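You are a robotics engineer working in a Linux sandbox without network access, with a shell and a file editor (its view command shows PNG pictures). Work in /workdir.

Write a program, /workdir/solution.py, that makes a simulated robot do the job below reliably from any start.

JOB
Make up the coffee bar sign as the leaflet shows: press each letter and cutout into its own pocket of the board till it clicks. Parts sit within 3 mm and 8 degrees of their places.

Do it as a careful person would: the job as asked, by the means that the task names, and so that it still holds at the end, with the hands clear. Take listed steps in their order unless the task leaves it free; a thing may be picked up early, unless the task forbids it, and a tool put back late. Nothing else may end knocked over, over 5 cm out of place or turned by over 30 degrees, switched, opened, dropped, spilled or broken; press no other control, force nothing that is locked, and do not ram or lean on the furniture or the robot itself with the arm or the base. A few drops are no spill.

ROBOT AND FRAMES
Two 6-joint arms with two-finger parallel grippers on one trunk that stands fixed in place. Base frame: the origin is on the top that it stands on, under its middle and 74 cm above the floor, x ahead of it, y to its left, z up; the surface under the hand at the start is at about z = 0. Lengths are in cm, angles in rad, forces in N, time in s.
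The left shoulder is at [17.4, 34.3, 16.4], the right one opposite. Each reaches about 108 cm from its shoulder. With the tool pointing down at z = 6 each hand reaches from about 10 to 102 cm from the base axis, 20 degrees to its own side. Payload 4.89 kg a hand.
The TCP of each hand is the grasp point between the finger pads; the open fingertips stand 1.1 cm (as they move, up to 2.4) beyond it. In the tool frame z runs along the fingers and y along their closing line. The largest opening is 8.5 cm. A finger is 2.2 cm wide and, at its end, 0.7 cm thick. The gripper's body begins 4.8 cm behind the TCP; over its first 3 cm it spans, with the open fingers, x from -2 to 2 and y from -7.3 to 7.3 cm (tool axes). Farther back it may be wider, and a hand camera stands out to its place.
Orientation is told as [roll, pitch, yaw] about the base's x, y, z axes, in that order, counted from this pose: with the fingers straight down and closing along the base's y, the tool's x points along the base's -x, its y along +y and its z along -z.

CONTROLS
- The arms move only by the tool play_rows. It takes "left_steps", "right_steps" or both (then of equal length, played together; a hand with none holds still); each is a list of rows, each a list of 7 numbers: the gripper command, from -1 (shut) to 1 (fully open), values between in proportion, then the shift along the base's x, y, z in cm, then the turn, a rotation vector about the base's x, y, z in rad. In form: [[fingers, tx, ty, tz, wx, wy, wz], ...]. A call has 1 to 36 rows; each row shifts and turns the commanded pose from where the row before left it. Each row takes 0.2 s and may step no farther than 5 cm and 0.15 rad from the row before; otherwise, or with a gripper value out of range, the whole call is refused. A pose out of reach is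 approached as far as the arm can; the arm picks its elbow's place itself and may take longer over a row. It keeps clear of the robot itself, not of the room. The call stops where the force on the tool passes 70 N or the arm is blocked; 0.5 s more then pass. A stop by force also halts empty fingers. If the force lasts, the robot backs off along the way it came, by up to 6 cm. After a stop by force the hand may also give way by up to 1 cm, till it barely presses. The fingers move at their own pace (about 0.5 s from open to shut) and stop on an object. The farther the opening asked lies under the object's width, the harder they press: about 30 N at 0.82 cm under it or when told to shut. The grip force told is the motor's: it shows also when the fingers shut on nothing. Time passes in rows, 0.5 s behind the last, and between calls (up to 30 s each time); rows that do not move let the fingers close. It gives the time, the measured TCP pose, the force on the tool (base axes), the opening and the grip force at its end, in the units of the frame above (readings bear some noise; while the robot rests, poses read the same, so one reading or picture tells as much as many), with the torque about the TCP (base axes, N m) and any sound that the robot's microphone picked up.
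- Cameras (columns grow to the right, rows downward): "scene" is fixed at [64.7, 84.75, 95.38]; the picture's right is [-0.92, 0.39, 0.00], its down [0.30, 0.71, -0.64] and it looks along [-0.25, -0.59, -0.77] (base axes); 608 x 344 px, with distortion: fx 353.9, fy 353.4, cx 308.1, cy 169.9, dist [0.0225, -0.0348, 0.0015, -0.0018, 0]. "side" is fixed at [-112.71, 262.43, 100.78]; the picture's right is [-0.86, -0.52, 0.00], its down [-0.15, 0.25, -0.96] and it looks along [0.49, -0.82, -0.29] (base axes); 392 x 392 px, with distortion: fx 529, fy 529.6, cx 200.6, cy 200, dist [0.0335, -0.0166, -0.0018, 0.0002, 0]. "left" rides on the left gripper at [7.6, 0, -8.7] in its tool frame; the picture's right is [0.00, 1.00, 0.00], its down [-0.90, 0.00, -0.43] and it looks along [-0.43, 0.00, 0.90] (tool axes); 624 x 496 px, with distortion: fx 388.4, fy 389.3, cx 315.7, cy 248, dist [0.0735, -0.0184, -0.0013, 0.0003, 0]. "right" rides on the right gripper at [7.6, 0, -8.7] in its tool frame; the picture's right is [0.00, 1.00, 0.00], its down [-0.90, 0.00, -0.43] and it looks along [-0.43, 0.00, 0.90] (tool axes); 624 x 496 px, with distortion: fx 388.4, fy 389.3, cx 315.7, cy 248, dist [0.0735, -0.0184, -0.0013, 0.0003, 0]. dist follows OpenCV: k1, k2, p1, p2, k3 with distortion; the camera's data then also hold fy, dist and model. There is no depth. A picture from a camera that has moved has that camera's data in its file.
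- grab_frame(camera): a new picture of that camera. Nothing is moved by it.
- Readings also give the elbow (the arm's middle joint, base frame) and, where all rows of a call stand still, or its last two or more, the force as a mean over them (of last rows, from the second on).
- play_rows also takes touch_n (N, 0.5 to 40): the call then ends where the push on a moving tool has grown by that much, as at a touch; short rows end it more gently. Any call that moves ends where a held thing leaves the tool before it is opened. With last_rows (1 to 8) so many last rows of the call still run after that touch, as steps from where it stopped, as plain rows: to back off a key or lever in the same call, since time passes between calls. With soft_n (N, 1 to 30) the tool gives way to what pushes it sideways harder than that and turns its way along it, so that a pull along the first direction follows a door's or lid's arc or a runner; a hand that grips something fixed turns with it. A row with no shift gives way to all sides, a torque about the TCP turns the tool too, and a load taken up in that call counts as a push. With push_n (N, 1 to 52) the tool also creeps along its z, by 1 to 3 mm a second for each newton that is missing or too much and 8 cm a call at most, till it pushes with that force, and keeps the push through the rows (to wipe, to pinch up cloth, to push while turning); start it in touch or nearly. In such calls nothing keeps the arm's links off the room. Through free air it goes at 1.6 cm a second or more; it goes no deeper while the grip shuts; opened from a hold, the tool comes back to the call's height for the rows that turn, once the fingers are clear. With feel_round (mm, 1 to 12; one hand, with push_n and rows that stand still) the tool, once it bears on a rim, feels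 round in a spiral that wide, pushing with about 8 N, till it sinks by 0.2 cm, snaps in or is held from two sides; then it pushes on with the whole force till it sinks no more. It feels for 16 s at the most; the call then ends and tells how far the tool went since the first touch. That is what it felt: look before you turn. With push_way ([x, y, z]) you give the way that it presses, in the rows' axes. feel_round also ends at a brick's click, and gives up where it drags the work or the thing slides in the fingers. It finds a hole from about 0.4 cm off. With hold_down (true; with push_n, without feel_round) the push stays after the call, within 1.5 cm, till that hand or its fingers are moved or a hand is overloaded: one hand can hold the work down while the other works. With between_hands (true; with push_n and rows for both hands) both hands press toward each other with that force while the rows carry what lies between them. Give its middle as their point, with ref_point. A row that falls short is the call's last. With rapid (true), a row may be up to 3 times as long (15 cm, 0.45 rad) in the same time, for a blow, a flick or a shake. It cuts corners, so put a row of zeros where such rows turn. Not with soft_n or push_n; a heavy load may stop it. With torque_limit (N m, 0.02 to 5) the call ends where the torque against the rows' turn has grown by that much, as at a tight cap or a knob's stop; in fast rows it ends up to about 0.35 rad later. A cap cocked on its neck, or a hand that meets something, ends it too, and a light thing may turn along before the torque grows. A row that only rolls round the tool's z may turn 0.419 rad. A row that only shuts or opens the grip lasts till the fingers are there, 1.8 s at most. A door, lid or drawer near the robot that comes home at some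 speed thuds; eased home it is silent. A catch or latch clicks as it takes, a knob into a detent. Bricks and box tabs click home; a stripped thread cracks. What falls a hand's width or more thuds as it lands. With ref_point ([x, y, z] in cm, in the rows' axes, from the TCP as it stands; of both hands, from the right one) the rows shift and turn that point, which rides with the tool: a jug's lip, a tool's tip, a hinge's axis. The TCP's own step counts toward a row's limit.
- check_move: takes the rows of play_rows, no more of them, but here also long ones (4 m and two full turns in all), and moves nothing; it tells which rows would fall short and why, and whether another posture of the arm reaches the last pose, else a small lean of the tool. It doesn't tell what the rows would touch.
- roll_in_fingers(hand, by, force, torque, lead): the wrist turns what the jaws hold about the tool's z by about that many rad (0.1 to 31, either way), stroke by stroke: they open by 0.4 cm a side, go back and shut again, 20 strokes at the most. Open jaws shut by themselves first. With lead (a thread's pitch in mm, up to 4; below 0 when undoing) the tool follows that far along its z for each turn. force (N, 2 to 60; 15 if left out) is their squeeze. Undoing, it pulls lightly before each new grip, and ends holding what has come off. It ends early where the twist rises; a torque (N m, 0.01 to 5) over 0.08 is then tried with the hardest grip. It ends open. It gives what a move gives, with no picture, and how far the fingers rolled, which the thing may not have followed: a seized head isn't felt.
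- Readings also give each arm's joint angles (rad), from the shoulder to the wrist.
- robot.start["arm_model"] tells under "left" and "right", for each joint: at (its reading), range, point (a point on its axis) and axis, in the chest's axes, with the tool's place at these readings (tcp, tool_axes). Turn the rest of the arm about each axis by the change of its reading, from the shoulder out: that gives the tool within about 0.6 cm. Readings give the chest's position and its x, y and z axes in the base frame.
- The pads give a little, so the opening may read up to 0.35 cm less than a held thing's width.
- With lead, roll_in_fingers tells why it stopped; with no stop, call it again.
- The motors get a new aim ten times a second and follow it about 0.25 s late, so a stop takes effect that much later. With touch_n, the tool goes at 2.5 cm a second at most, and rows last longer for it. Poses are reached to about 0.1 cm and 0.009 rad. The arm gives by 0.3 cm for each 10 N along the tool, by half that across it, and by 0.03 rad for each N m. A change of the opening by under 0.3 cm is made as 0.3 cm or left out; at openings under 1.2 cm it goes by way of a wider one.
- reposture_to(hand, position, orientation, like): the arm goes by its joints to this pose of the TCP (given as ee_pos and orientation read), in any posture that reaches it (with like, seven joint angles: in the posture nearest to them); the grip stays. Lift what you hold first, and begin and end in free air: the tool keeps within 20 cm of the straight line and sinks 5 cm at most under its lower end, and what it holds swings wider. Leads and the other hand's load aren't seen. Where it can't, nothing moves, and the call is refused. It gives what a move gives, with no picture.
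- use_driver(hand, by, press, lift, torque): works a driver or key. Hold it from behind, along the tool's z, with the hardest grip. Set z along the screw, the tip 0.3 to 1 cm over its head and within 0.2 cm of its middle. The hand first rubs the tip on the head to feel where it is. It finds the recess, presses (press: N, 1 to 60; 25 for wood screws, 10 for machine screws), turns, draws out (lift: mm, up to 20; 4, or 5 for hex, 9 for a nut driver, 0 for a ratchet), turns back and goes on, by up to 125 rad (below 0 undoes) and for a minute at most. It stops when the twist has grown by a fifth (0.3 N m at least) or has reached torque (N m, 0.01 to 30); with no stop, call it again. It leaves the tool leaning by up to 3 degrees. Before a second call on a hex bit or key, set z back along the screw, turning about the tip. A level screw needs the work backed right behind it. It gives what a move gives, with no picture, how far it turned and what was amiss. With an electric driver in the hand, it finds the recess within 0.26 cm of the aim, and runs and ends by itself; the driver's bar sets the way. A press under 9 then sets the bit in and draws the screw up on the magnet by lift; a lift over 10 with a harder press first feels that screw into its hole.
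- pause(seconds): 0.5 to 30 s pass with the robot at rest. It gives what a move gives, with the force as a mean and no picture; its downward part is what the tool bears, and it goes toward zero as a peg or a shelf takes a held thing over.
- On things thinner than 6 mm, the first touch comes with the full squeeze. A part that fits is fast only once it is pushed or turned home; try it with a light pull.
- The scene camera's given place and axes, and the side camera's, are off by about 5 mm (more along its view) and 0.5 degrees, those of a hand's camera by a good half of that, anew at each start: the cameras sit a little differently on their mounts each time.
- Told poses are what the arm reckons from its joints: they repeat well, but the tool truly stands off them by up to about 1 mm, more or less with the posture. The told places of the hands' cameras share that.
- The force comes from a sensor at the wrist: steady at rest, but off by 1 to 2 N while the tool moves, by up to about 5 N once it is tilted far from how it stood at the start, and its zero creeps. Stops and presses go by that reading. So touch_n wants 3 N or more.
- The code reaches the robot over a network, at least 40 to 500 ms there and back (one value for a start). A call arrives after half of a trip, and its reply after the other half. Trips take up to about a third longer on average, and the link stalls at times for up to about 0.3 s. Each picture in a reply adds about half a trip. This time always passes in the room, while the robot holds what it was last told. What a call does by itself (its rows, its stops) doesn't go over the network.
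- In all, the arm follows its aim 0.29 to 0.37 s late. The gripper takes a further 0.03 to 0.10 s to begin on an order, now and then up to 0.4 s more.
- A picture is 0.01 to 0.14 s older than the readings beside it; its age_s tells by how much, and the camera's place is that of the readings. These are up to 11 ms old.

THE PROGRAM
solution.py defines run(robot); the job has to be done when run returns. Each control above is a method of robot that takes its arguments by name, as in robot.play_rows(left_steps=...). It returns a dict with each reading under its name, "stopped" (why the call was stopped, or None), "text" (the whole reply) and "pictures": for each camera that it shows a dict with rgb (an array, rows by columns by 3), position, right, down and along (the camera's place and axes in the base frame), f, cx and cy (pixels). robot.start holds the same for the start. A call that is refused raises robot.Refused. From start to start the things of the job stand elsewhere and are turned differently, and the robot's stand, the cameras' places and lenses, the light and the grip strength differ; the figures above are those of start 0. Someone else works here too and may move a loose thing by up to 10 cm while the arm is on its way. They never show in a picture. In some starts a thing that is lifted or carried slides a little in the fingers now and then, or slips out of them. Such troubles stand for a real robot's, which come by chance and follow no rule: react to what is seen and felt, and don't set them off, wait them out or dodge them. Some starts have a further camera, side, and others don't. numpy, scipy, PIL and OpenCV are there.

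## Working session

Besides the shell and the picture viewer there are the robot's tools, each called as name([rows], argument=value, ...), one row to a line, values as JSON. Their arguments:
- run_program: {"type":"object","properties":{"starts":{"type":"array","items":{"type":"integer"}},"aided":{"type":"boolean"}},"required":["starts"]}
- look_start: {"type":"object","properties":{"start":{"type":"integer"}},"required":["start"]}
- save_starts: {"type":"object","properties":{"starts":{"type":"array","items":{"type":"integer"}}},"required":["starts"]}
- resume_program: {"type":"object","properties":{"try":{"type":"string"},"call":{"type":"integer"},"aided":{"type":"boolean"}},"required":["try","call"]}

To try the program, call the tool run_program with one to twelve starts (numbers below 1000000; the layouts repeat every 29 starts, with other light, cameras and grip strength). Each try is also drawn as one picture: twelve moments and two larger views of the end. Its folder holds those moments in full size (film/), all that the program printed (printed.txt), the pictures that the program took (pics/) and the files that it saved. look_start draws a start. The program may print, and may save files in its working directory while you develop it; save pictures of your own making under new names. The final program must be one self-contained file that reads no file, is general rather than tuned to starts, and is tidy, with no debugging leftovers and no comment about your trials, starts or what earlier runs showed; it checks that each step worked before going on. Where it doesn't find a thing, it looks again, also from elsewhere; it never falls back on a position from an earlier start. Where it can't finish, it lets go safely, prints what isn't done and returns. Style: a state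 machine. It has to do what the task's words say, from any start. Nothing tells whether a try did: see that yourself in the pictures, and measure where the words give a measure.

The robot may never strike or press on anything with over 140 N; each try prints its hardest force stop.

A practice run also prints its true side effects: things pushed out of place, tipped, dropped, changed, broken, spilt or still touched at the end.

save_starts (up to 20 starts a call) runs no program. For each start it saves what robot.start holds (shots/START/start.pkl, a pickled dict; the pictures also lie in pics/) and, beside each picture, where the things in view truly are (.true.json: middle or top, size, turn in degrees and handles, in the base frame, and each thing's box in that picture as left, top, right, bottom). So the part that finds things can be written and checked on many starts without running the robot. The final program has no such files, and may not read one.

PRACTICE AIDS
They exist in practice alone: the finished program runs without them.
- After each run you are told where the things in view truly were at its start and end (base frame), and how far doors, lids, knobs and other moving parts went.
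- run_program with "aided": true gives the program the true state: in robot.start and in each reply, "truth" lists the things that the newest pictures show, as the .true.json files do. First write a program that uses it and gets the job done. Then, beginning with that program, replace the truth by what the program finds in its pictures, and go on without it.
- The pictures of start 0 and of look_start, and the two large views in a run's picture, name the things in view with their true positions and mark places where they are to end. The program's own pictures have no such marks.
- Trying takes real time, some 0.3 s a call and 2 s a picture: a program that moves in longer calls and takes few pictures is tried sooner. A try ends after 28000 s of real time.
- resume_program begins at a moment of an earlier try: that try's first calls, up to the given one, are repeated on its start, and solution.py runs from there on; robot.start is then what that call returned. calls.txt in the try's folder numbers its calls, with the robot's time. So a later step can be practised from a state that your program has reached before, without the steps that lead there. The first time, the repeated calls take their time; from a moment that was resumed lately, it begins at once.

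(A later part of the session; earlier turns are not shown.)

```bash
cd /workdir && cat src/p9_job.py
```

```text
# ---------------------------------------------------------------- the job

MAX_SETBACKS = 9                # for one pocket, before it is left empty
NUDGE, PRESS, HARD_PRESS = 8.0, 22.0, 40.0      # twice on a held part, then with the fingertips
# Where a part is tried, in steps along the tool's x and y, while it comes down on its pocket's rim.
PROBES = (-0.03, 0) + 0.12 * np.array([
    (0, 0), (-1, 0), (1, 0), (0, 1), (0, -1), (0, 0), (-2, 0), (2, 0), (-1, -1), (1, 1),
    (-1, 1), (1, -1), (0, 2), (0, -2), (-3, 0), (3, 0), (-2, -1), (2, 1), (-2, 1), (2, -1)])


class Job:
    """The state machine. Each state is a method that returns the next one."""

    def __init__(self, robot):
        self.refused = robot.Refused
        self.room = Room([Arm(name, robot.start["arm_model"][name]) for name in ("left", "right")],
                         [picture["position"] for name, picture in robot.start["pictures"].items()
                          if name not in ("left", "right")])
        self.hands = Hands(robot, self.room)
        self.homes = self.hands.postures()
        self.scout = Scout(self.room)
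        self.planner = Planner(self.room)
        self.arm = self.room.arms[0]
        self.calibrated = set()
        self.setbacks = np.zeros(len(POCKETS), int)
        self.reasons = {}       # pocket: what last went wrong with it
        self.pocket = 0
        self.move = None
        self.held = None        # the held part's pose in the tool frame
        self.pushed = False     # whether it has been pushed on since that was measured
        self.target = None      # the tool's pose that seats it
        self.in_sight = []      # the parts in the picture taken from where the hand now stands
        self.lost = None        # the part that is being looked for, where it last was
        self.pressed = None     # the part that did not click when it was pressed last
        self.looks = 0          # at a part, since the last grasp
        self.set_downs = 0      # for this pocket, since the last setback
        self.inspections = 0

    def run(self):
        state = self.survey
        while state is not None:
            try:
                state = state()
            except Slipped:
                state = self.lost_hold
            except (Trouble, self.refused) as trouble:
                state = self.after_trouble(state, trouble)
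        self.report()

    @property
    def kind(self):
        return POCKETS[self.pocket][0]

    @property
    def seat(self):
        return seat_pose(self.room.board, self.pocket)

    def candidates(self):
        """The best seen of the parts that suit the pocket, no more than are missing."""
        parts = [part for part in self.room.loose if part.kind is self.kind]
        return sorted(parts, key=lambda part: part.distance / (part.quality + 0.01))[:self.room.missing(self.kind)]

    def setback(self, reason):
        self.setbacks[self.pocket] += 1
        self.reasons[self.pocket] = reason
        self.set_downs = 0

    def after_trouble(self, state, trouble):
        self.setback(str(trouble))
        if state == self.finish:
            return None
        if self.setbacks.max() > 3 * MAX_SETBACKS:
            return self.finish
        if self.held is not None:
            give_up = state == self.put_aside or self.setbacks[self.pocket] > MAX_SETBACKS + 2
            return self.let_go if give_up else self.put_aside
        if self.room.leaflet is None:
            return self.survey if self.setbacks.max() < 3 else self.finish
        return self.choose

    # ---- looking

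    def note(self, view):
        room = self.room
        self.scout.note(view)
        found = note_parts(view, room)
        room.right_wall = min([room.right_wall] + [part.pose[1, 3] - 26 for part in found if part.quality > 0.6])
        return found

    def look_round(self):
        """A picture from above of whatever the scout wants most."""
        for self.arm, posture in self.scout.best_views(self.hands.postures()):
            return self.hands.go_look(self.arm, posture)
        raise Trouble("there is no free place to look from")

    def looks_at(self, point, distance, count, slant=0.0, arms=None):
        """Pictures of a point from different sides."""
        for arm in arms or (self.arm, self.room.other(self.arm)):
            postures = self.scout.views_of(arm, point, distance, self.hands.posture(arm), slant)
            for posture in itertools.islice(postures, count):
                self.arm, count = arm, count - 1
                yield self.hands.go_look(arm, posture)

    def registered(self, view):
        """The view, its camera's place corrected by the board if that is in sight."""
        board, share, count = fit_board(view, self.room, self.room.board, KNOWN_BOARD)
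        if share > 0.5 and count > 60:
            view.camera = self.room.board @ inverse(board) @ view.camera
        return view

    def survey(self):
        """Finds the board and the leaflet from high above, and then the parts."""
        room, hands = self.room, self.hands
        balls = room.arms[1].balls(hands.posture(room.arms[1]))
        room.right_wall = min(room.right_wall, (balls[:, 1] - balls[:, 3]).min() - 1)
        for arm in room.arms:
            hands.rise(arm, Scout.HIGH + 2 - hands.pose(arm)[2, 3])
        self.scout.want(np.array([32, 0]), 40)
        views = []
        while room.board is None:
            if len(views) == 10:
                raise Trouble("the board was not found")
            views.append(self.look_round())
            room.board = find_board(views[-1], room)
        middle = room.board[1, 3]
        room.right_wall = min(room.right_wall, middle - 70)
        for aside in (0, 15, -15):
            views += self.looks_at(np.array([60, middle + aside, 10]), 46, 1)
            leaflet, score = find_leaflet(views[-4:])
            if score > 0.38:
                break
        else:
            raise Trouble("the leaflet was not found")
        room.leaflet = leaflet
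        self.scout.want(room.board[:3, 3], 45)
        for view in views:
            view.hide(LEAFLET, leaflet)
            self.note(view)
        for _ in range(9):
            sure = [part.kind for part in room.loose if part.quality > 0.55]
            if all(sure.count(kind) >= room.missing(kind) for kind in KINDS.values()):
                break
            self.note(self.look_round())
        return self.choose

    def calibrate(self):
        """Finds out how the hand's camera sits, from the board as seen from several sides."""
        room, arm, sightings = self.room, self.move.arm, []
        for view in self.looks_at(room.board[:3, 3], 27, 5, arms=[arm]):
            pose, share, count = max((fit_board(view, room, shifted(room.board, (x, y, 0)), ROUGH_BOARD)
                                      for x in (-0.7, 0, 0.7) for y in (-0.7, 0, 0.7)), key=lambda fit: fit[1])
            if share > 0.6 and count > 100:
                sightings.append((view.told, inverse(view.camera) @ pose))
            if len(sightings) == 3:
                break
        if len(sightings) < 2:
            return self.find_board_again
        self.hands.mounts[arm], room.board = fit_mount(sightings, room.board)
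        self.calibrated.add(arm)
        return self.approach

    def find_board_again(self):
        self.setback("the board was not where it had been")
        for view in self.looks_at(self.room.board[:3, 3], 42, 4):
            board = find_board(view, self.room)
            if board is not None:
                self.room.board = board
                return self.choose
        raise Trouble("the board was not found")

    def locate(self):
        """Looks for a part near where it last was: from above and, unless it lies flat, from all round."""
        room, lost = self.room, self.lost
        place, colour, self.lost = np.r_[lost.pose[:2, 3], THICK], lost.kind.colour, None
        room.fallen.add(lost.kind)
        before = [part for part in room.loose if part.kind.colour == colour]
        for view in map(self.registered, self.looks_at(place, 30, 2)):
            fresh = [part for part in self.note(view) if part.kind.colour == colour
                     and all(old.kind is not part.kind or gap(old.pose, part.pose)[0] > 2 for old in before)]
            for part in fresh:
                if part.kind is lost.kind and part.quality > 0.7:
                    part.succeed(lost)
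                    return self.approach
                if part.quality < 0.75 or sum(old.kind is part.kind for old in before) >= room.missing(part.kind):
                    room.loose.remove(part)
            seen = stray_place([view], [stray_votes(view, room, colour)], room, place, 14)
            if seen is not None:
                place = seen
                break
        views = list(map(self.registered, self.looks_at(place, 22, 4, slant=-0.3)))
        votes = [stray_votes(view, room, colour) for view in views]
        place = stray_place(views, votes, room, place, 8)
        part = None if place is None else find_stray(views, votes, lost.kind, place)
        if part is not None and part.quality > 0.3:
            part.succeed(lost)
            room.loose.append(part)
        return self.approach

    def search(self):
        """Looks for a part all over the table, and then on the board."""
        room, middle = self.room, self.room.board[:3, 3]
        self.scout.want(middle, 40)
        for part in room.loose:     # it may have been taken for another
            part.quality = min(part.quality, 0.55)
        for number in range(14):
            if number == 4:
                room.fallen.add(self.kind)
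            self.note(self.look_round())
            if self.candidates():
                return self.approach
        views = list(map(self.registered, self.looks_at(middle, 36, 3)))
        place = stray_place(views, [stray_votes(view, room, self.kind.colour) for view in views], room, middle, 22)
        if place is not None:
            self.lost = Part(self.kind, pose_of(place))
        self.setbacks[self.pocket] += 2
        raise Trouble("the part was not found")

    # ---- fetching a part

    def choose(self):
        """The next pocket in the leaflet's order."""
        waiting = [i for i in range(len(POCKETS)) if i not in self.room.filled and self.setbacks[i] < MAX_SETBACKS]
        if not waiting:
            return self.inspect
        if self.pocket != waiting[0]:
            self.pocket, self.lost, self.set_downs = waiting[0], None, 0
        self.in_sight, self.looks = [], 0
        return self.approach

    def lose_track(self, part, reason):
        """Forgets where a part is, so that it is looked for anew."""
        self.room.loose = [other for other in self.room.loose if other is not part]
        self.lost = part
        raise Trouble(reason)

    def approach(self):
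        """Goes above a part and looks, till the picture shows the part below the hand."""
        hands, parts = self.hands, self.candidates()
        if self.lost is not None:
            return self.locate
        if not parts:
            return self.search
        if any(part.sits_at(self.seat) and part.flips() == 0 and part is not self.pressed for part in parts):
            return self.press_home
        move = self.move = self.planner.plan(self.pocket, parts, hands.postures())
        if move is None:
            self.lose_track(parts[-1], "no hand can bring the part to its pocket")
        if move.arm not in self.calibrated:
            return self.calibrate
        part, above = move.part, raised(move.pick, LOOK_HEIGHT)
        distance, angle = gap(hands.pose(move.arm), above)
        if part in self.in_sight and distance < 1.2 and angle < 0.25:
            return self.take
        self.arm = move.arm
        hands.park(self.room.other(self.arm))
        hands.clear(self.arm)
        hands.asked[self.arm] = move.opening
        if not (hands.can_reach(self.arm, move.pick, LOOK_HEIGHT)
                and hands.can_reach(self.arm, move.place, 4.5)):
            return self.approach
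        self.looks += 1
        if self.looks > 5:
            self.lose_track(part, "the part could not be made out")
        hands.travel(self.arm, self.arm.posture(above))
        if not part.on_table():
            return self.take
        return self.look_below

    def look_below(self):
        """Measures the part that is to be taken, which may have been moved meanwhile."""
        part, count = self.move.part, len(self.candidates())
        view = self.hands.look(self.arm, part.pose)
        self.in_sight = [found for found in self.note(view) if found.quality > 0.5]
        if part in self.room.loose:
            pose, share, _ = fit_part([view], part.kind, part.pose, LYING, NEAR)
            if share < 0.6:
                self.lose_track(part, "the part could not be made out")
            part.pose = part.kind.settled(pose)
            self.in_sight.append(part)
        elif len(self.candidates()) < count:
            self.lost = part
        return self.approach

    def take(self):
        """Sinks round the part, makes sure that it is between the fingers and grips it."""
        hands, arm, move, part = self.hands, self.arm, self.move, self.move.part
        self.in_sight, hands.asked[arm] = [], move.opening
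        if hands.play(arm, hands.steps_through(arm, (raised(move.pick, 4), 0.5), (move.pick, 0.5)), touch_n=6):
            hands.straight(arm, raised(hands.pose(arm), 3))
            self.lose_track(part, "the fingers met something on the way down")
        hands.confirm(arm, move.pick)
        flat = part.on_table()
        if flat:
            pose, share, count = fit_part([hands.look(arm, part.pose)], part.kind, part.pose, LYING, NEAR)
            distance, angle = gap(pose, part.pose)
            if count and share < 0.38 or distance > 0.45 or angle > 0.15:
                return self.approach
            part.pose = pose
        self.room.loose.remove(part)
        tool, self.looks, self.pushed = hands.pose(arm), 0, False
        self.held = inverse(move.grasp.tool)
        self.held[[0, 2], 3] = (inverse(tool) @ part.pose)[[0, 2], 3]
        hands.grip(arm, move.grasp.width)
        if not flat:
            return self.lift_stray
        if not -0.5 < hands.gripped - move.grasp.width < 0.35:
            return self.lost_hold
        view, tool = hands.look(arm, part.pose), hands.pose(arm)
        pose, share, _ = fit_part([view], part.kind, tool @ self.held, IN_FINGERS, NEAR[1:])
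        if share > 0.5:
            self.held = inverse(tool) @ pose
        return self.carry

    def lift_stray(self):
        """Lifts gently a part that lay on the board or leant on something."""
        hands, arm = self.hands, self.arm
        start = hands.pose(arm)
        if not hands.straight(arm, raised(start, 1.5), 0.1, touch_n=8):
            return self.carry
        hands.straight(arm, start, 0.2)
        return self.lost_hold

    def load(self):
        return moved(self.held, self.kind.corners)

    def carry(self):
        """Brings the part, low above the table, over the place where it is to go."""
        place = self.move.place
        lowest = min(moved(place, self.load())[:, 2].min(), tip_height(place, self.move.grasp.width))
        above = shifted(place, (self.room.travel_height() + 0.3 - lowest) * UP)
        self.hands.travel(self.arm, self.arm.posture(above), self.load())
        return self.set_down if self.move.pocket is None else self.align

    def lower(self, tool):
        """Sinks to a tool pose, then on till the held part rests on something."""
        hands, arm = self.hands, self.arm
        tool = shifted(tool, -moved(tool, self.load())[:, 2].min() * UP)
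        hands.play(arm, hands.steps_through(arm, (shifted(tool, 0.9 * UP), 0.4), (shifted(tool, -0.4 * UP), 0.1)),
                   touch_n=4)
        hands.unload(arm)

    def set_down(self):
        """Leaves the part on the table, so that it can be taken in a better way."""
        hands, arm, move = self.hands, self.arm, self.move
        self.planner.used_spots.append(move.goal[:3, 3] * (1, 1, 0))
        self.lower(move.place)
        self.room.loose.append(move.part.at(self.kind.settled(hands.pose(arm) @ self.held)))
        self.held = None
        hands.open(arm, hands.opening(arm) + NARROW + 0.1)
        hands.clear(arm)
        self.set_downs += 1
        if self.set_downs > 4:
            raise Trouble("no grasp was found that suits the pocket")
        return self.approach

    # ---- seating it

    def align(self):
        """Measures the part and the board in one picture and works out where the tool has to go."""
        room, hands, arm, width = self.room, self.hands, self.arm, self.move.grasp.width
        view, tool = hands.look(arm, hands.pose(arm) @ self.held), hands.pose(arm)
        pose = fit_held(view, self.kind, tool, self.held, self.pushed)
        if pose is None or abs(hands.opening(arm) - hands.gripped) > 0.08:
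            raise Trouble("the part has turned in the fingers")
        self.held, self.pushed = inverse(tool) @ pose, False
        view.hide(self.kind, pose)
        board, share, count = fit_board(view, room, room.board, KNOWN_BOARD, NEAR)
        if share < 0.55 or count < 30:
            self.calibrated.discard(arm)
            raise Trouble("the pocket could not be made out")
        room.board = flat_pose(*board[:2, 3], BOARD.half, yaw_of(board))
        self.target = self.kind.nearest(seat_pose(board, self.pocket), pose) @ inverse(self.held)
        if self.planner.spare(arm, self.target[None], width, width + NARROW, None, 3, -0.2)[0] <= -0.2:
            raise Trouble("the part has slid too far in the fingers")
        return self.insert

    def depth(self):
        """How far the held part reaches into its pocket."""
        return self.target[2, 3] + POCKET_DEPTH - self.hands.pose(self.arm)[2, 3]

    def insert(self):
        """Lowers the part till it sinks into its pocket, and presses till it clicks."""
        hands, arm, rim = self.hands, self.arm, 0.0
        level = shifted(self.target, (hands.pose(arm) - self.target)[2, 3] * UP)
        ready = shifted(self.target, (POCKET_DEPTH + 0.9) * UP)
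        if hands.play(arm, hands.steps_through(arm, (level, 0.5), (ready, 0.5)), touch_n=6):
            raise Trouble("something was in the way above the pocket")
        for tries, (x, y) in enumerate(PROBES):
            aim = shifted(self.target, (x * self.target[:3, 0] + y * self.target[:3, 1]) * (1, 1, 0))
            if tries:
                up = shifted(hands.pose(arm), 0.7 * UP)
                hands.play(arm, hands.steps_through(arm, (up, 0.4), (shifted(aim, (up - aim)[2, 3] * UP), 0.4)))
            # half of the miss is the joints' play, which is gone with the next move
            trim = 0.5 * (aim - hands.pose(arm))[:2, 3]
            sinks = [(0, 0, -0.12, 0, 0, 0)] * round((0.65 - self.depth()) / 0.12)
            hands.play(arm, [(*trim, -0.2, 0, 0, 0)] + sinks, touch_n=4)
            if not hands.clicked and 0.1 < self.depth() - rim < 0.3:
                hands.press(arm, NUDGE)
                self.pushed = True
            if hands.clicked or self.depth() - rim > 0.3:
                return self.press
            rim = min(rim, self.depth())
        return self.withdraw

    def press(self):
        hands, arm = self.hands, self.arm
        if not hands.clicked:
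            hands.press(arm, PRESS)
        hands.unload(arm)
        self.pushed = True
        return self.release if hands.clicked or self.depth() > 0.3 else self.withdraw

    def withdraw(self):
        self.setback("the part did not go into its pocket")
        self.hands.clear(self.arm, self.load())
        return self.align if self.setbacks[self.pocket] % 2 else self.put_aside

    def release(self):
        """Lets go of the part in its pocket; one that has not clicked is looked at and pressed again."""
        room, hands, arm = self.room, self.hands, self.arm
        part, self.held = self.move.part.at(self.seat), None
        hands.open(arm, self.move.grasp.width + NARROW)
        hands.clear(arm)
        if hands.clicked:
            room.filled.add(self.pocket)
            return self.choose
        room.loose.append(part)
        if not is_seated(hands.look(arm, self.seat), room.board, self.pocket, 0.3):
            self.lose_track(part, "the part did not go into its pocket")
        return self.press_home

    def press_on(self, pocket):
        """Presses with the fingertips on the part in a pocket; returns how far it then stands proud."""
        hands = self.hands
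        for self.arm, tool, opening in self.planner.pressings(pocket, hands.postures())[:1]:
            hands.park(self.room.other(self.arm))
            hands.clear(self.arm)
            hands.asked[self.arm] = opening
            hands.travel(self.arm, self.arm.posture(raised(tool, 2)))
            hands.clicked = False
            hands.straight(self.arm, raised(tool, -0.4), 0.15, touch_n=4)
            hands.press(self.arm, HARD_PRESS)
            hands.unload(self.arm)
            proud = hands.pose(self.arm)[2, 3] - tool[2, 3]
            hands.rise(self.arm, 2)
            return proud
        raise Trouble("no hand can press the part home")

    def press_home(self):
        """Presses a part that lies loose in its pocket. If it does not click there, it is face down."""
        room = self.room
        part = self.pressed = next(part for part in self.candidates() if part.sits_at(self.seat))
        proud = self.press_on(self.pocket)
        if self.hands.clicked:
            room.loose.remove(part)
            room.filled.add(self.pocket)
            return self.choose
        if abs(proud) > 0.3:
            self.lose_track(part, "the part did not click")
        part.pose, part.face_known = self.seat @ (self.kind.mirrors + self.kind.turns)[0], True
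        raise Trouble("the part did not click")

    # ---- mishaps

    def lost_hold(self):
        """The fingers hold nothing, or hold the part askew: they open, and the part is looked for."""
        hands, arm = self.hands, self.arm
        if hands.clicked:
            return self.release
        if not self.move.part.on_table():
            self.planner.failed.append((self.kind, self.move.grasp.width))
        self.lost, self.held = self.move.part.at(hands.pose(arm) @ self.held), None
        hands.open(arm, max(hands.opening(arm), self.move.grasp.width) + 0.6)
        hands.straight(arm, raised(hands.pose(arm), 3))
        raise Trouble("the part slipped from the fingers")

    def put_aside(self):
        hands, arm = self.hands, self.arm
        hands.clear(arm, self.load())
        part, grasp = self.move.part.at(hands.pose(arm) @ self.held), Grasp(inverse(self.held), hands.opening(arm), 0)
        move = self.planner.aside(arm, part, grasp, self.move.opening, hands.postures())
        if move is None:
            raise Trouble("there is no free place for the part")
        self.move = move
        self.room.fallen.add(self.kind)
        return self.carry

    def let_go(self):
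        """Lowers the part where it is, till it rests on something."""
        self.lower(self.hands.pose(self.arm))
        return self.lost_hold

    # ---- the end

    def inspect(self):
        """Looks the sign over, and presses again on any part that looks odd or may have come loose."""
        room, pops = self.room, self.hands.pops
        self.inspections += 1
        if self.inspections > 4 or not room.filled:
            return self.finish
        doubtful = set(room.filled)
        for view in map(self.registered, self.looks_at(room.board[:3, 3], 32, 4)):
            doubtful -= {i for i in doubtful if is_seated(view, room.board, i)}
            if not doubtful:
                break
        for self.pocket in sorted(room.filled):
            if self.pocket in doubtful or any(np.linalg.norm((self.seat[:3, 3] - pop)[:2]) < 7 for pop in pops):
                if abs(self.press_on(self.pocket)) > 0.3:
                    room.filled.remove(self.pocket)
                    self.lose_track(Part(self.kind, self.seat), "the part has left its pocket")
        return self.finish

    def finish(self):
        """Takes both hands clear, back to where they began if the way is free."""
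        for arm in (self.arm, self.room.other(self.arm)):
            self.hands.clear(arm)
            home = self.room.leaflet is not None and self.hands.way_to(arm, self.homes[arm])
            self.hands.travel(arm, self.homes[arm] if home else arm.parked)
        return None

    def report(self):
        for i, (kind, _, _) in enumerate(POCKETS):
            if i not in self.room.filled:
                print(f"Not done: the {kind.name} of pocket {i + 1}; {self.reasons.get(i, 'its turn never came')}.")
        print(f"{len(self.room.filled)} of {len(POCKETS)} parts are seated.")


def run(robot):
    Job(robot).run()
```

```bash
cd /workdir && cat src/p7_scout.py src/dev_log.py build.py t_ret.py t_self3.py t_near.py
```

```text
# ---------------------------------------------------------------- where to look

class Scout:
    """Keeps track of the patches of the table that still want a look and picks the view that shows most."""

    HIGH = 36.0

    def __init__(self, room):
        self.room = room
        self.cells = np.array([(x, y, 1.0) for x in range(-6, 70, 4) for y in range(-78, 82, 4)])
        self.wanted = np.zeros(len(self.cells))
        self.views = []
        for arm in room.arms:
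            postures = np.array([(-arm.side * turn, reach, self.HIGH, pitch, lean, roll)
                                 for turn in np.arange(-1.2, 1.6, 0.3) for reach in (30, 42, 54)
                                 for pitch, lean, roll in [(0.25, 0, 0), (0.75, 0, 0), (0.3, 0.4, 0), (0.7, 0.5, 0),
                                                           (0.7, -0.4, 0), (0, 0, 1.5), (0, 0, -1.5)]])
            self.views += [(arm, posture, self._in_sight(arm, posture))
                           for posture in postures[arm.in_reach(postures)]]

    def _in_sight(self, arm, posture):
        camera = arm.pose(posture) @ CAMERA_IN_TOOL
        local = moved(inverse(camera), self.cells)
        right, down = (local[:, :2] / np.maximum(local[:, 2:], 1e-3)).T
        seen = (np.abs(right) < 0.72) & (down > -0.56) & (down < np.where(np.abs(right) < 0.17, 0.5, 0.05))
        seen &= self._sharp(camera[:3, 3])
        second = self.room.other(arm)
        links = np.vstack([arm.link_centres(posture)[arm.ROOT], second.link_centres(second.parked)[arm.ROOT]])
        links -= camera[:3, 3]
        along = unit(self.cells - camera[:3, 3]) @ links.T
        missed = (links ** 2).sum(1) - along ** 2 > (np.tile(arm.LINK_RADII[arm.ROOT], 2) + 1.5) ** 2
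        return seen & (missed | (along < 0)).all(1)

    def _sharp(self, eye):
        distance = np.linalg.norm(self.cells - eye, axis=1)
        return (distance < 62) & (eye[2] / distance > 0.68)

    def want(self, centre, spread):
        """Starts afresh, with the patches round a place wanted most."""
        self.wanted = np.exp(-0.5 * (np.linalg.norm(self.cells[:, :2] - centre[:2], axis=1) / spread) ** 2) + 1e-3

    def note(self, view):
        around = self.cells[:, None] + np.array([(2.5, 0, 0), (-2.5, 0, 0), (0, 2.5, 0), (0, -2.5, 0)])
        self.wanted[view.shows(view.project(around)).all(1) & self._sharp(view.eye)] *= 0.03

    def best_views(self, now):
        """(arm, posture) by their worth; `now` holds the arms' postures. Each one handed out counts as used."""
        free = np.zeros(len(self.views), bool)
        for arm in self.room.arms:
            own = np.array([view[0] is arm for view in self.views])
            postures = np.array([view[1] for view in self.views])[own]
            free[own] = self.room.clearance(arm, postures, FULL_OPENING, travelling=True) > 0.5
        worth = []
        for arm, posture, seen in self.views:
            second = self.room.other(arm)
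            rows = row_count(now[arm], posture) + row_count(now[second], second.parked)
            worth.append(self.wanted[seen].sum() / (30 + rows))
        for i in np.argsort(worth)[::-1]:
            if free[i]:
                arm, posture, seen = self.views[i]
                self.wanted[seen] *= 0.4
                yield arm, posture

    def views_of(self, arm, point, distance, start, slant):
        """Postures in which the camera has a point in plain sight, each from as new a side as can be.
        The tool is best tilted by `slant`; the less that is, the more the camera looks from the side."""
        room, second = self.room, self.room.other(arm)
        sight = CAMERA_IN_TOOL[:3, :3] @ unit(np.array([0, -0.15, 1]))
        tool_at_point = pose_of(-CAMERA_IN_TOOL[:3, 3] - distance * sight)
        yaws, tilts = (grid.ravel() for grid in np.meshgrid(np.arange(16) * np.pi / 8, (0, 0.4, -0.3, 0.75)))
        tools = np.array([flat_pose(*point, yaw) @ pose_of(rotvec=(0, np.pi + tilt, 0)) @ tool_at_point
                          for yaw, tilt in zip(yaws, tilts)])
        postures, eyes = arm.posture(tools), (tools @ CAMERA_IN_TOOL)[:, None, :3, 3]
        rays, radii = point + np.linspace(0.35, 0.9, 8)[:, None] * (eyes - point), np.full(8, 1.5)
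        links = np.vstack([a.link_centres(a.parked)[:3] for a in (arm, second)])
        free = np.min([room.clearance(arm, postures, FULL_OPENING, travelling=True) - 0.3,
                       ball_gaps(rays, radii, links, np.tile(arm.LINK_RADII[:3], 2))]
                      + [solid_gaps(body, pose, rays, radii) for body, pose in room.tall_things()], 0) > 0
        novelty = np.full(len(yaws), 2.2)
        while free.any():
            cost = row_count(start, postures) + 50 * np.abs(tilts - slant) - 30 * novelty
            best = np.where(free, cost, np.inf).argmin()
            start, free[best] = postures[best], False
            novelty = np.minimum(novelty, np.arccos(np.cos(yaws - yaws[best])))
            yield start


STRESS = 0
RESUME = None


def run(robot):
    import pickle, time, traceback
    if RESUME:
        import glob
        S = pickle.load(open(glob.glob(f'/workdir/runs/{RESUME[0]}*/shots.pkl')[0], 'rb')); e = S[RESUME[1] - 1]
        class Shim:
            start = {**robot.start, **S[0].get('start', {'arm_model': pickle.load(open('/workdir/shots/3/start.pkl', 'rb'))['arm_model'], 'pictures': {}})}
            def __getattr__(self, n, real=robot): return getattr(real, n)
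        robot = Shim()
    job = Job(robot); hands = job.hands; room = job.room
    if RESUME:
        room.board, room.leaflet, room.filled, room.fallen = e['board'], e['leaflet'], set(e['filled']), {KINDS[k] for k in e['fallen']}
        room.loose = [Part(KINDS[k], *r) for k, *r in e['loose']]; room.right_wall = min(-57, room.board[1, 3] - 70)
        for a in room.arms:
            for x in S[:RESUME[1]]:
                if x['arm'] == a.name:
                    hands.mounts[a], hands.whites[a] = x['mount'], x['white']
                    if not np.allclose(x['mount'], np.eye(4)): job.calibrated.add(a)
            hands.asked[a] = hands.opening(a)
            if a.name == e['arm']: job.arm = a
        job.survey = job.choose
    log = open('log.txt', 'w')
    def say(*a): print(*a, file=log, flush=True)
    r2 = lambda v, n=2: np.round(np.asarray(v, float), n).tolist()
    G = globals(); count = [0]; shots = []
    play0 = hands.play
    def play(arm, steps, **o):
        try: return play0(arm, steps, **o)
        finally:
            r = hands.reading; p = hands.pose(arm)
            extra = '' if job.target is None or job.held is None or cur[0] not in ('insert', 'press') else f' off {r2(step_between(job.target, p), 3)}'
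            say(f"   play {arm.name[0]} n={len(steps)} {o or ''} t={r['time_s']} at {r2(p[:3, 3])} F={r2(r[arm.name + '_force'], 1)} op={r[arm.name + '_opening']}{extra} {(r['stopped'] or '')[:75]} {r.get('heard') or ''}")
            if 'feel_round' in o or (r['stopped'] and 'touch_n' not in o): say('      ', {k: v for k, v in r.items() if not k.startswith(('left_', 'right_', 'chest', 'text', 'pictures', 'time', 'truth')) and 'joints allow' not in k})
            for k in ('truth',):
                if k in r: last_truth[0] = r[k]
    hands.play = play; last_truth = [None]
    look0 = hands.look; grabbed = [None]
    class Spy:
        def __getattr__(self, n): return getattr(robot, n)
        def grab_frame(self, **k): grabbed[0] = robot.grab_frame(**k); return grabbed[0]
    hands.robot = Spy()
    def look(arm, subject=None):
        v = look0(arm, subject); count[0] += 1; rep = grabbed[0]; pic = rep['pictures'][arm.name]
        shots.append(dict(n=count[0], arm=arm.name, pic={**pic, 'rgb': cv2.imencode('.png', pic['rgb'])[1]}, state=cur[0], subject=subject, kind=job.kind.name, pocket=job.pocket, held=job.held, board=room.board, leaflet=room.leaflet,
                          filled=set(room.filled), fallen={k.name for k in room.fallen}, mount=hands.mounts[arm], white=hands.whites[arm], truth=rep.get('truth'),
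                          part=None if job.move is None else job.move.part.pose, loose=[(p.kind.name, p.pose, p.quality, p.distance, p.face_known) for p in room.loose],
                          reading={k: x for k, x in hands.reading.items() if k not in ('pictures', 'truth', 'text')}))
        if count[0] == 1: shots[0]['start'] = dict(arm_model=robot.start['arm_model'], pictures={k: dict(position=p['position'], f=p['f']) for k, p in robot.start['pictures'].items()})
        say(f'   look #{count[0]} {arm.name}')
        return v
    hands.look = look
    def spy(name, show):
        f = G[name]
        def g(*a, **k):
            out = f(*a, **k); say('     ', name, show(out, *a)); return out
        G[name] = g
    spy('note_parts', lambda out, *a: ' '.join(f'{p.kind.name}:{p.quality:.2f}@{r2(p.pose[:2, 3], 1)}' + ('' if p.pose[2, 2] > .99 else f'z{r2(p.pose[2], 1)}') for p in out))
    spy('find_leaflet', lambda out, *a: f'{r2(out[0][:2, 3], 1)} {yaw_of(out[0]):.2f} {out[1]:.2f}')
    spy('fit_board', lambda out, v, r, p, *a: f'{r2(step_between(p, out[0]), 3)} {out[1]:.2f} {out[2]:.0f}')
    spy('fit_mount', lambda out, *a: f'{r2(step_between(np.eye(4), out[0]), 3)} board {r2(out[1][:2, 3])}')
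    spy('fit_held', lambda out, v, k, tool, held, pushed: None if out is None else r2(step_between(held, inverse(tool) @ out), 3))
    spy('stray_place', lambda out, *a: None if out is None else r2(out))
    spy('is_seated', lambda out, v, b, i, *a: f'{i} {out}')
    def true_of(kind):
        ts = [t for t in (shots[-1]['truth'] or []) if t['name'].lower().split()[0] == kind.name.lower() or t['name'].lower().split()[1:2] == [kind.name.lower()]] if shots and isinstance(shots[-1]['truth'], list) else []
        return [(t['centre'], t['yaw'], t['tilt']) for t in ts]
    spy('find_stray', lambda out, vs, votes, kind, place: f'q={out.quality:.2f} {r2(out.pose[:3, 3])} tilt {np.degrees(np.arccos(out.pose[2, 2].clip(-1, 1))):.0f} yaw {np.degrees(yaw_of(out.pose)):.0f} table={out.on_table()} seat={out.sits_at(job.seat)} true {true_of(kind)}')
    fp = G['fit_part']
    def fit_part_spy(views, kind, pose, spread, reaches, *a):
        out = fp(views, kind, pose, spread, reaches, *a)
        if reaches is NEAR or spread is IN_FINGERS: say(f'      near fit {r2(step_between(pose, out[0]), 3)} {out[1]:.2f} {out[2]:.0f}')
        return out
    G['fit_part'] = fit_part_spy
    if STRESS:
        rng = np.random.default_rng(int(abs(robot.start['left_ee_pos'][0]) * 100 + robot.start['pictures']['left']['f'] * 10)); dropped = set(); carry0 = job.carry
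        def carry():
            if job.move.pocket is None or job.pocket in dropped or rng.random() > STRESS: return carry0()
            dropped.add(job.pocket); nxt = carry0(); arm = job.arm
            off = np.r_[rng.normal(size=2) * rng.choice([0.3, 3, 6]), 0]; v = np.r_[rng.normal(size=2) * rng.choice([0.0, 0.5, 1.5]), 0, 0, 0, 0].clip(-3, 3)
            goal = shifted(hands.pose(arm), off); end = shifted(goal, 3 * v[:3])
            if room.clearance(arm, arm.posture(np.array([goal, end])), 7, True).min() > -0.5: hands.straight(arm, goal)
            else: v = v * 0
            hands.holding = False; hands.asked[arm] = job.move.grasp.width + 0.6
            say('STRESS drop', r2(off), r2(v[:2])); hands.play(arm, [v] * 3)
            raise Slipped
        job.carry = carry
    cr = hands.can_reach
    def can_reach(arm, tool, rise):
        ok = cr(arm, tool, rise)
        if not ok: say('   BARRED', arm.name, r2(tool[:3, 3]), r2(arm.posture(tool)))
        return ok
    hands.can_reach = can_reach
    sb = job.setback
    def setback(reason):
        say('!!! SETBACK', job.kind.name, reason); print(f"t={hands.reading['time_s']:.0f} #{count[0]} {job.kind.name}: {reason}"); sb(reason)
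    job.setback = setback
    cur = ['']
    for name in 'survey calibrate find_board_again locate search choose approach look_below take lift_stray carry set_down align insert press withdraw release press_home lost_hold put_aside let_go inspect finish'.split():
        def wrap(f, name=name):
            def g():
                cur[0] = name; m = job.move
                say(f'{name} [{job.pocket} {job.kind.name}] cpu={time.process_time():.0f}' + (f' w={m.grasp.width} op={m.opening:.1f} pocket={m.pocket} tilt={np.degrees(np.arccos(-m.pick[2, 2].clip(-1, 1))):.0f}' if name == 'take' else ''))
                return f()
            return g
        setattr(job, name, wrap(getattr(job, name)))
    try: job.run()
    except Exception: print(traceback.format_exc()[-1500:])
    finally:
        pickle.dump(shots, open('shots.pkl', 'wb')); log.close()
        print('robot time', hands.reading['time_s'], 'pictures', count[0], 'cpu', round(time.process_time()))
import glob,sys
parts=sorted(glob.glob('/workdir/src/p[0-9]*.py'))
src=''.join(open(f).read() for f in parts)
open('/workdir/lib.py','w').write(src)
if len(sys.argv)>1:
    extra='' if sys.argv[1]=='final' else open(f'/workdir/src/{sys.argv[1]}.py').read()
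    if sys.argv[2:]: extra=extra.replace('STRESS = 0','STRESS = '+sys.argv[2])
    if sys.argv[3:]:
        import pickle,re
        run,n=sys.argv[3].split(':'); extra=extra.replace('RESUME = None',f'RESUME = {(run,int(n))!r}')
        d=glob.glob(f'/workdir/runs/{run}*/')[0]; t=pickle.load(open(d+'shots.pkl','rb'))[int(n)-1]['reading']['time_s']
        print(t,[l.strip()[:70] for l in open(d+'calls.txt') if str(t) in l])
    open('/workdir/solution.py','w').write(src+extra)
print(len(src.split('\n')),'lines')
from dv import *
import pickle,glob,sys,time
def restore(run,n):
    S=pickle.load(open(glob.glob(f'/workdir/runs/{run}*/shots.pkl')[0],'rb')); e=S[n-1]; st=S[0]['start']
    arms=[Arm(k,st['arm_model'][k]) for k in ('left','right')]
    room=Room(arms,[p['position'] for k,p in st['pictures'].items() if k not in('left','right')])
    room.board,room.leaflet,room.filled=e['board'],e['leaflet'],set(e['filled'])
    room.loose=[Part(KINDS[k],*r) for k,*r in e['loose']]; room.right_wall=min(-57,room.board[1,3]-70)
    return arms,room,e
if __name__=='__main__':
    arms,room,e=restore('022_start189',67)
    pl=Planner(room); part=[p for p in room.loose if p.kind.name=='saucer'][0]
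    part.pose=seat_pose(room.board,9)@part.kind.mirrors[0]; part.face_known=True
    now={a:a.parked for a in arms}
    print([(a.name,g.width,round(tilt_of(seat_pose(room.board,9)@g.tool))) for a,g in pl.seatings(9)])
    options = grasps(part.kind, part.pose, TILTS[:4], rises=np.arange(0, 2.1, 0.2))
    print(len(options))
    for arm in arms:
      for beyond in (1.4,NARROW,.5):
        u=pl.usable(arm,part.pose,options,beyond,part,least=-0.3)
        print(arm.name,beyond,[(g.width,round(tilt_of(part.pose@g.tool)),round(g.cost),round(s,2)) for g,s in u.items()])
from t_self import *
room.right_wall=-200; import lib; lib.BACK_WALL=200
def spare(L):
    out=np.zeros(len(L))
    for n,a in A.items():
        i=[k for k,x in enumerate(L) if x[0]==n]; out[i]=room.clearance(a,np.array([L[k][1] for k in i]),5.0,True,other=D['now'][room.other(a).name])
    return out
okz=lambda x:A[x[0]].balls(x[1],5.0)[27:,2].min()>0.6
bad=[b for b in bad if okz(b)]; last=[(b[0],b[3]) for b in bad]
sb=spare(bad); print(len(bad),'false free',(sb>0).sum(),(sb>.5).sum(),(sb>1).sum())
rows=collections.defaultdict(list)
for b,s in zip(bad,sb):
    if s>0:
        g=groups(b[0],b[1]); k=min(g,key=lambda k:g[k][0]+(k=='mast')*1.2+(k=='fore')*1.9); rows[(k,g[k][2],g[k][1] if k=='mast' else '')].append(round(s,1))
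for k,v in sorted(rows.items()): print(k,len(v),np.percentile(v,[50,90,100]).round(1))
# foot sphere fit
def footgap(L,z0):
    B=np.array([A[x[0]].balls(x[1],5.0)[23:] for x in L]); return np.min([(np.linalg.norm(B[...,:3]-(a.base+z0*UP),axis=-1)-B[...,3]).min(1) for a in arms],0)
fb=[b for b in bad if 'body' in b[2] and (lambda g:g[min(g,key=lambda k:g[k][0])][2] in(0,1) and min(g,key=lambda k:g[k][0]) in('own','other'))(groups(b[0],b[1]))]
G=[g for g in good[::2] if okz(g)]
for z0 in (3,4,4.5,5,5.5,6,7):
    print(z0,len(fb),np.percentile(footgap(fb,z0),[5,25,50,75,95,100]).round(2),'good',np.sort(footgap(G,z0))[[0,5,20,50,100]].round(2))
def polegap(L):
    B=np.array([A[x[0]].balls(x[1],5.0)[5:14] for x in L]); return solid_gaps(MAST[2],np.eye(4),B[...,:3],B[0,:,3])
pb=[b for b in bad if (lambda g:min(g,key=lambda k:g[k][0])=='mast' and g['mast'][1]<14)(groups(b[0],b[1]))]
print(np.percentile(polegap(pb),[5,25,50,75,95,100]).round(2),np.sort(polegap(G))[[0,5,20,50,100,200]].round(2))
for b in pb[:14]: print(b[0],b[2][-9:],A[b[0]].joints(b[1])[:3].round(2),polegap([b]).round(1),A[b[0]].link_centres(b[1])[11].round(0))
from dv import *
arms,room,hands=setup(); out=[]
for s in range(29):
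    b,parts=true_parts(s)
    for p in parts:
        for c,n in [(arms[0].base,'L'),(arms[1].base,'R'),(np.zeros(3),'M')]:
            d=p.pose[:2,3]-c[:2]; r=np.linalg.norm(d); e=np.linalg.norm(moved(p.pose,p.kind.corners)[:,:2]-c[:2],axis=1).min()
            if r<(16 if n!='M' else 13): out.append((n=='M',round(r,1),round(e,1),s,p.kind.name,n,round(np.degrees(np.arctan2(d[1],d[0])))))
for o in sorted(out): print(*o[1:])
```

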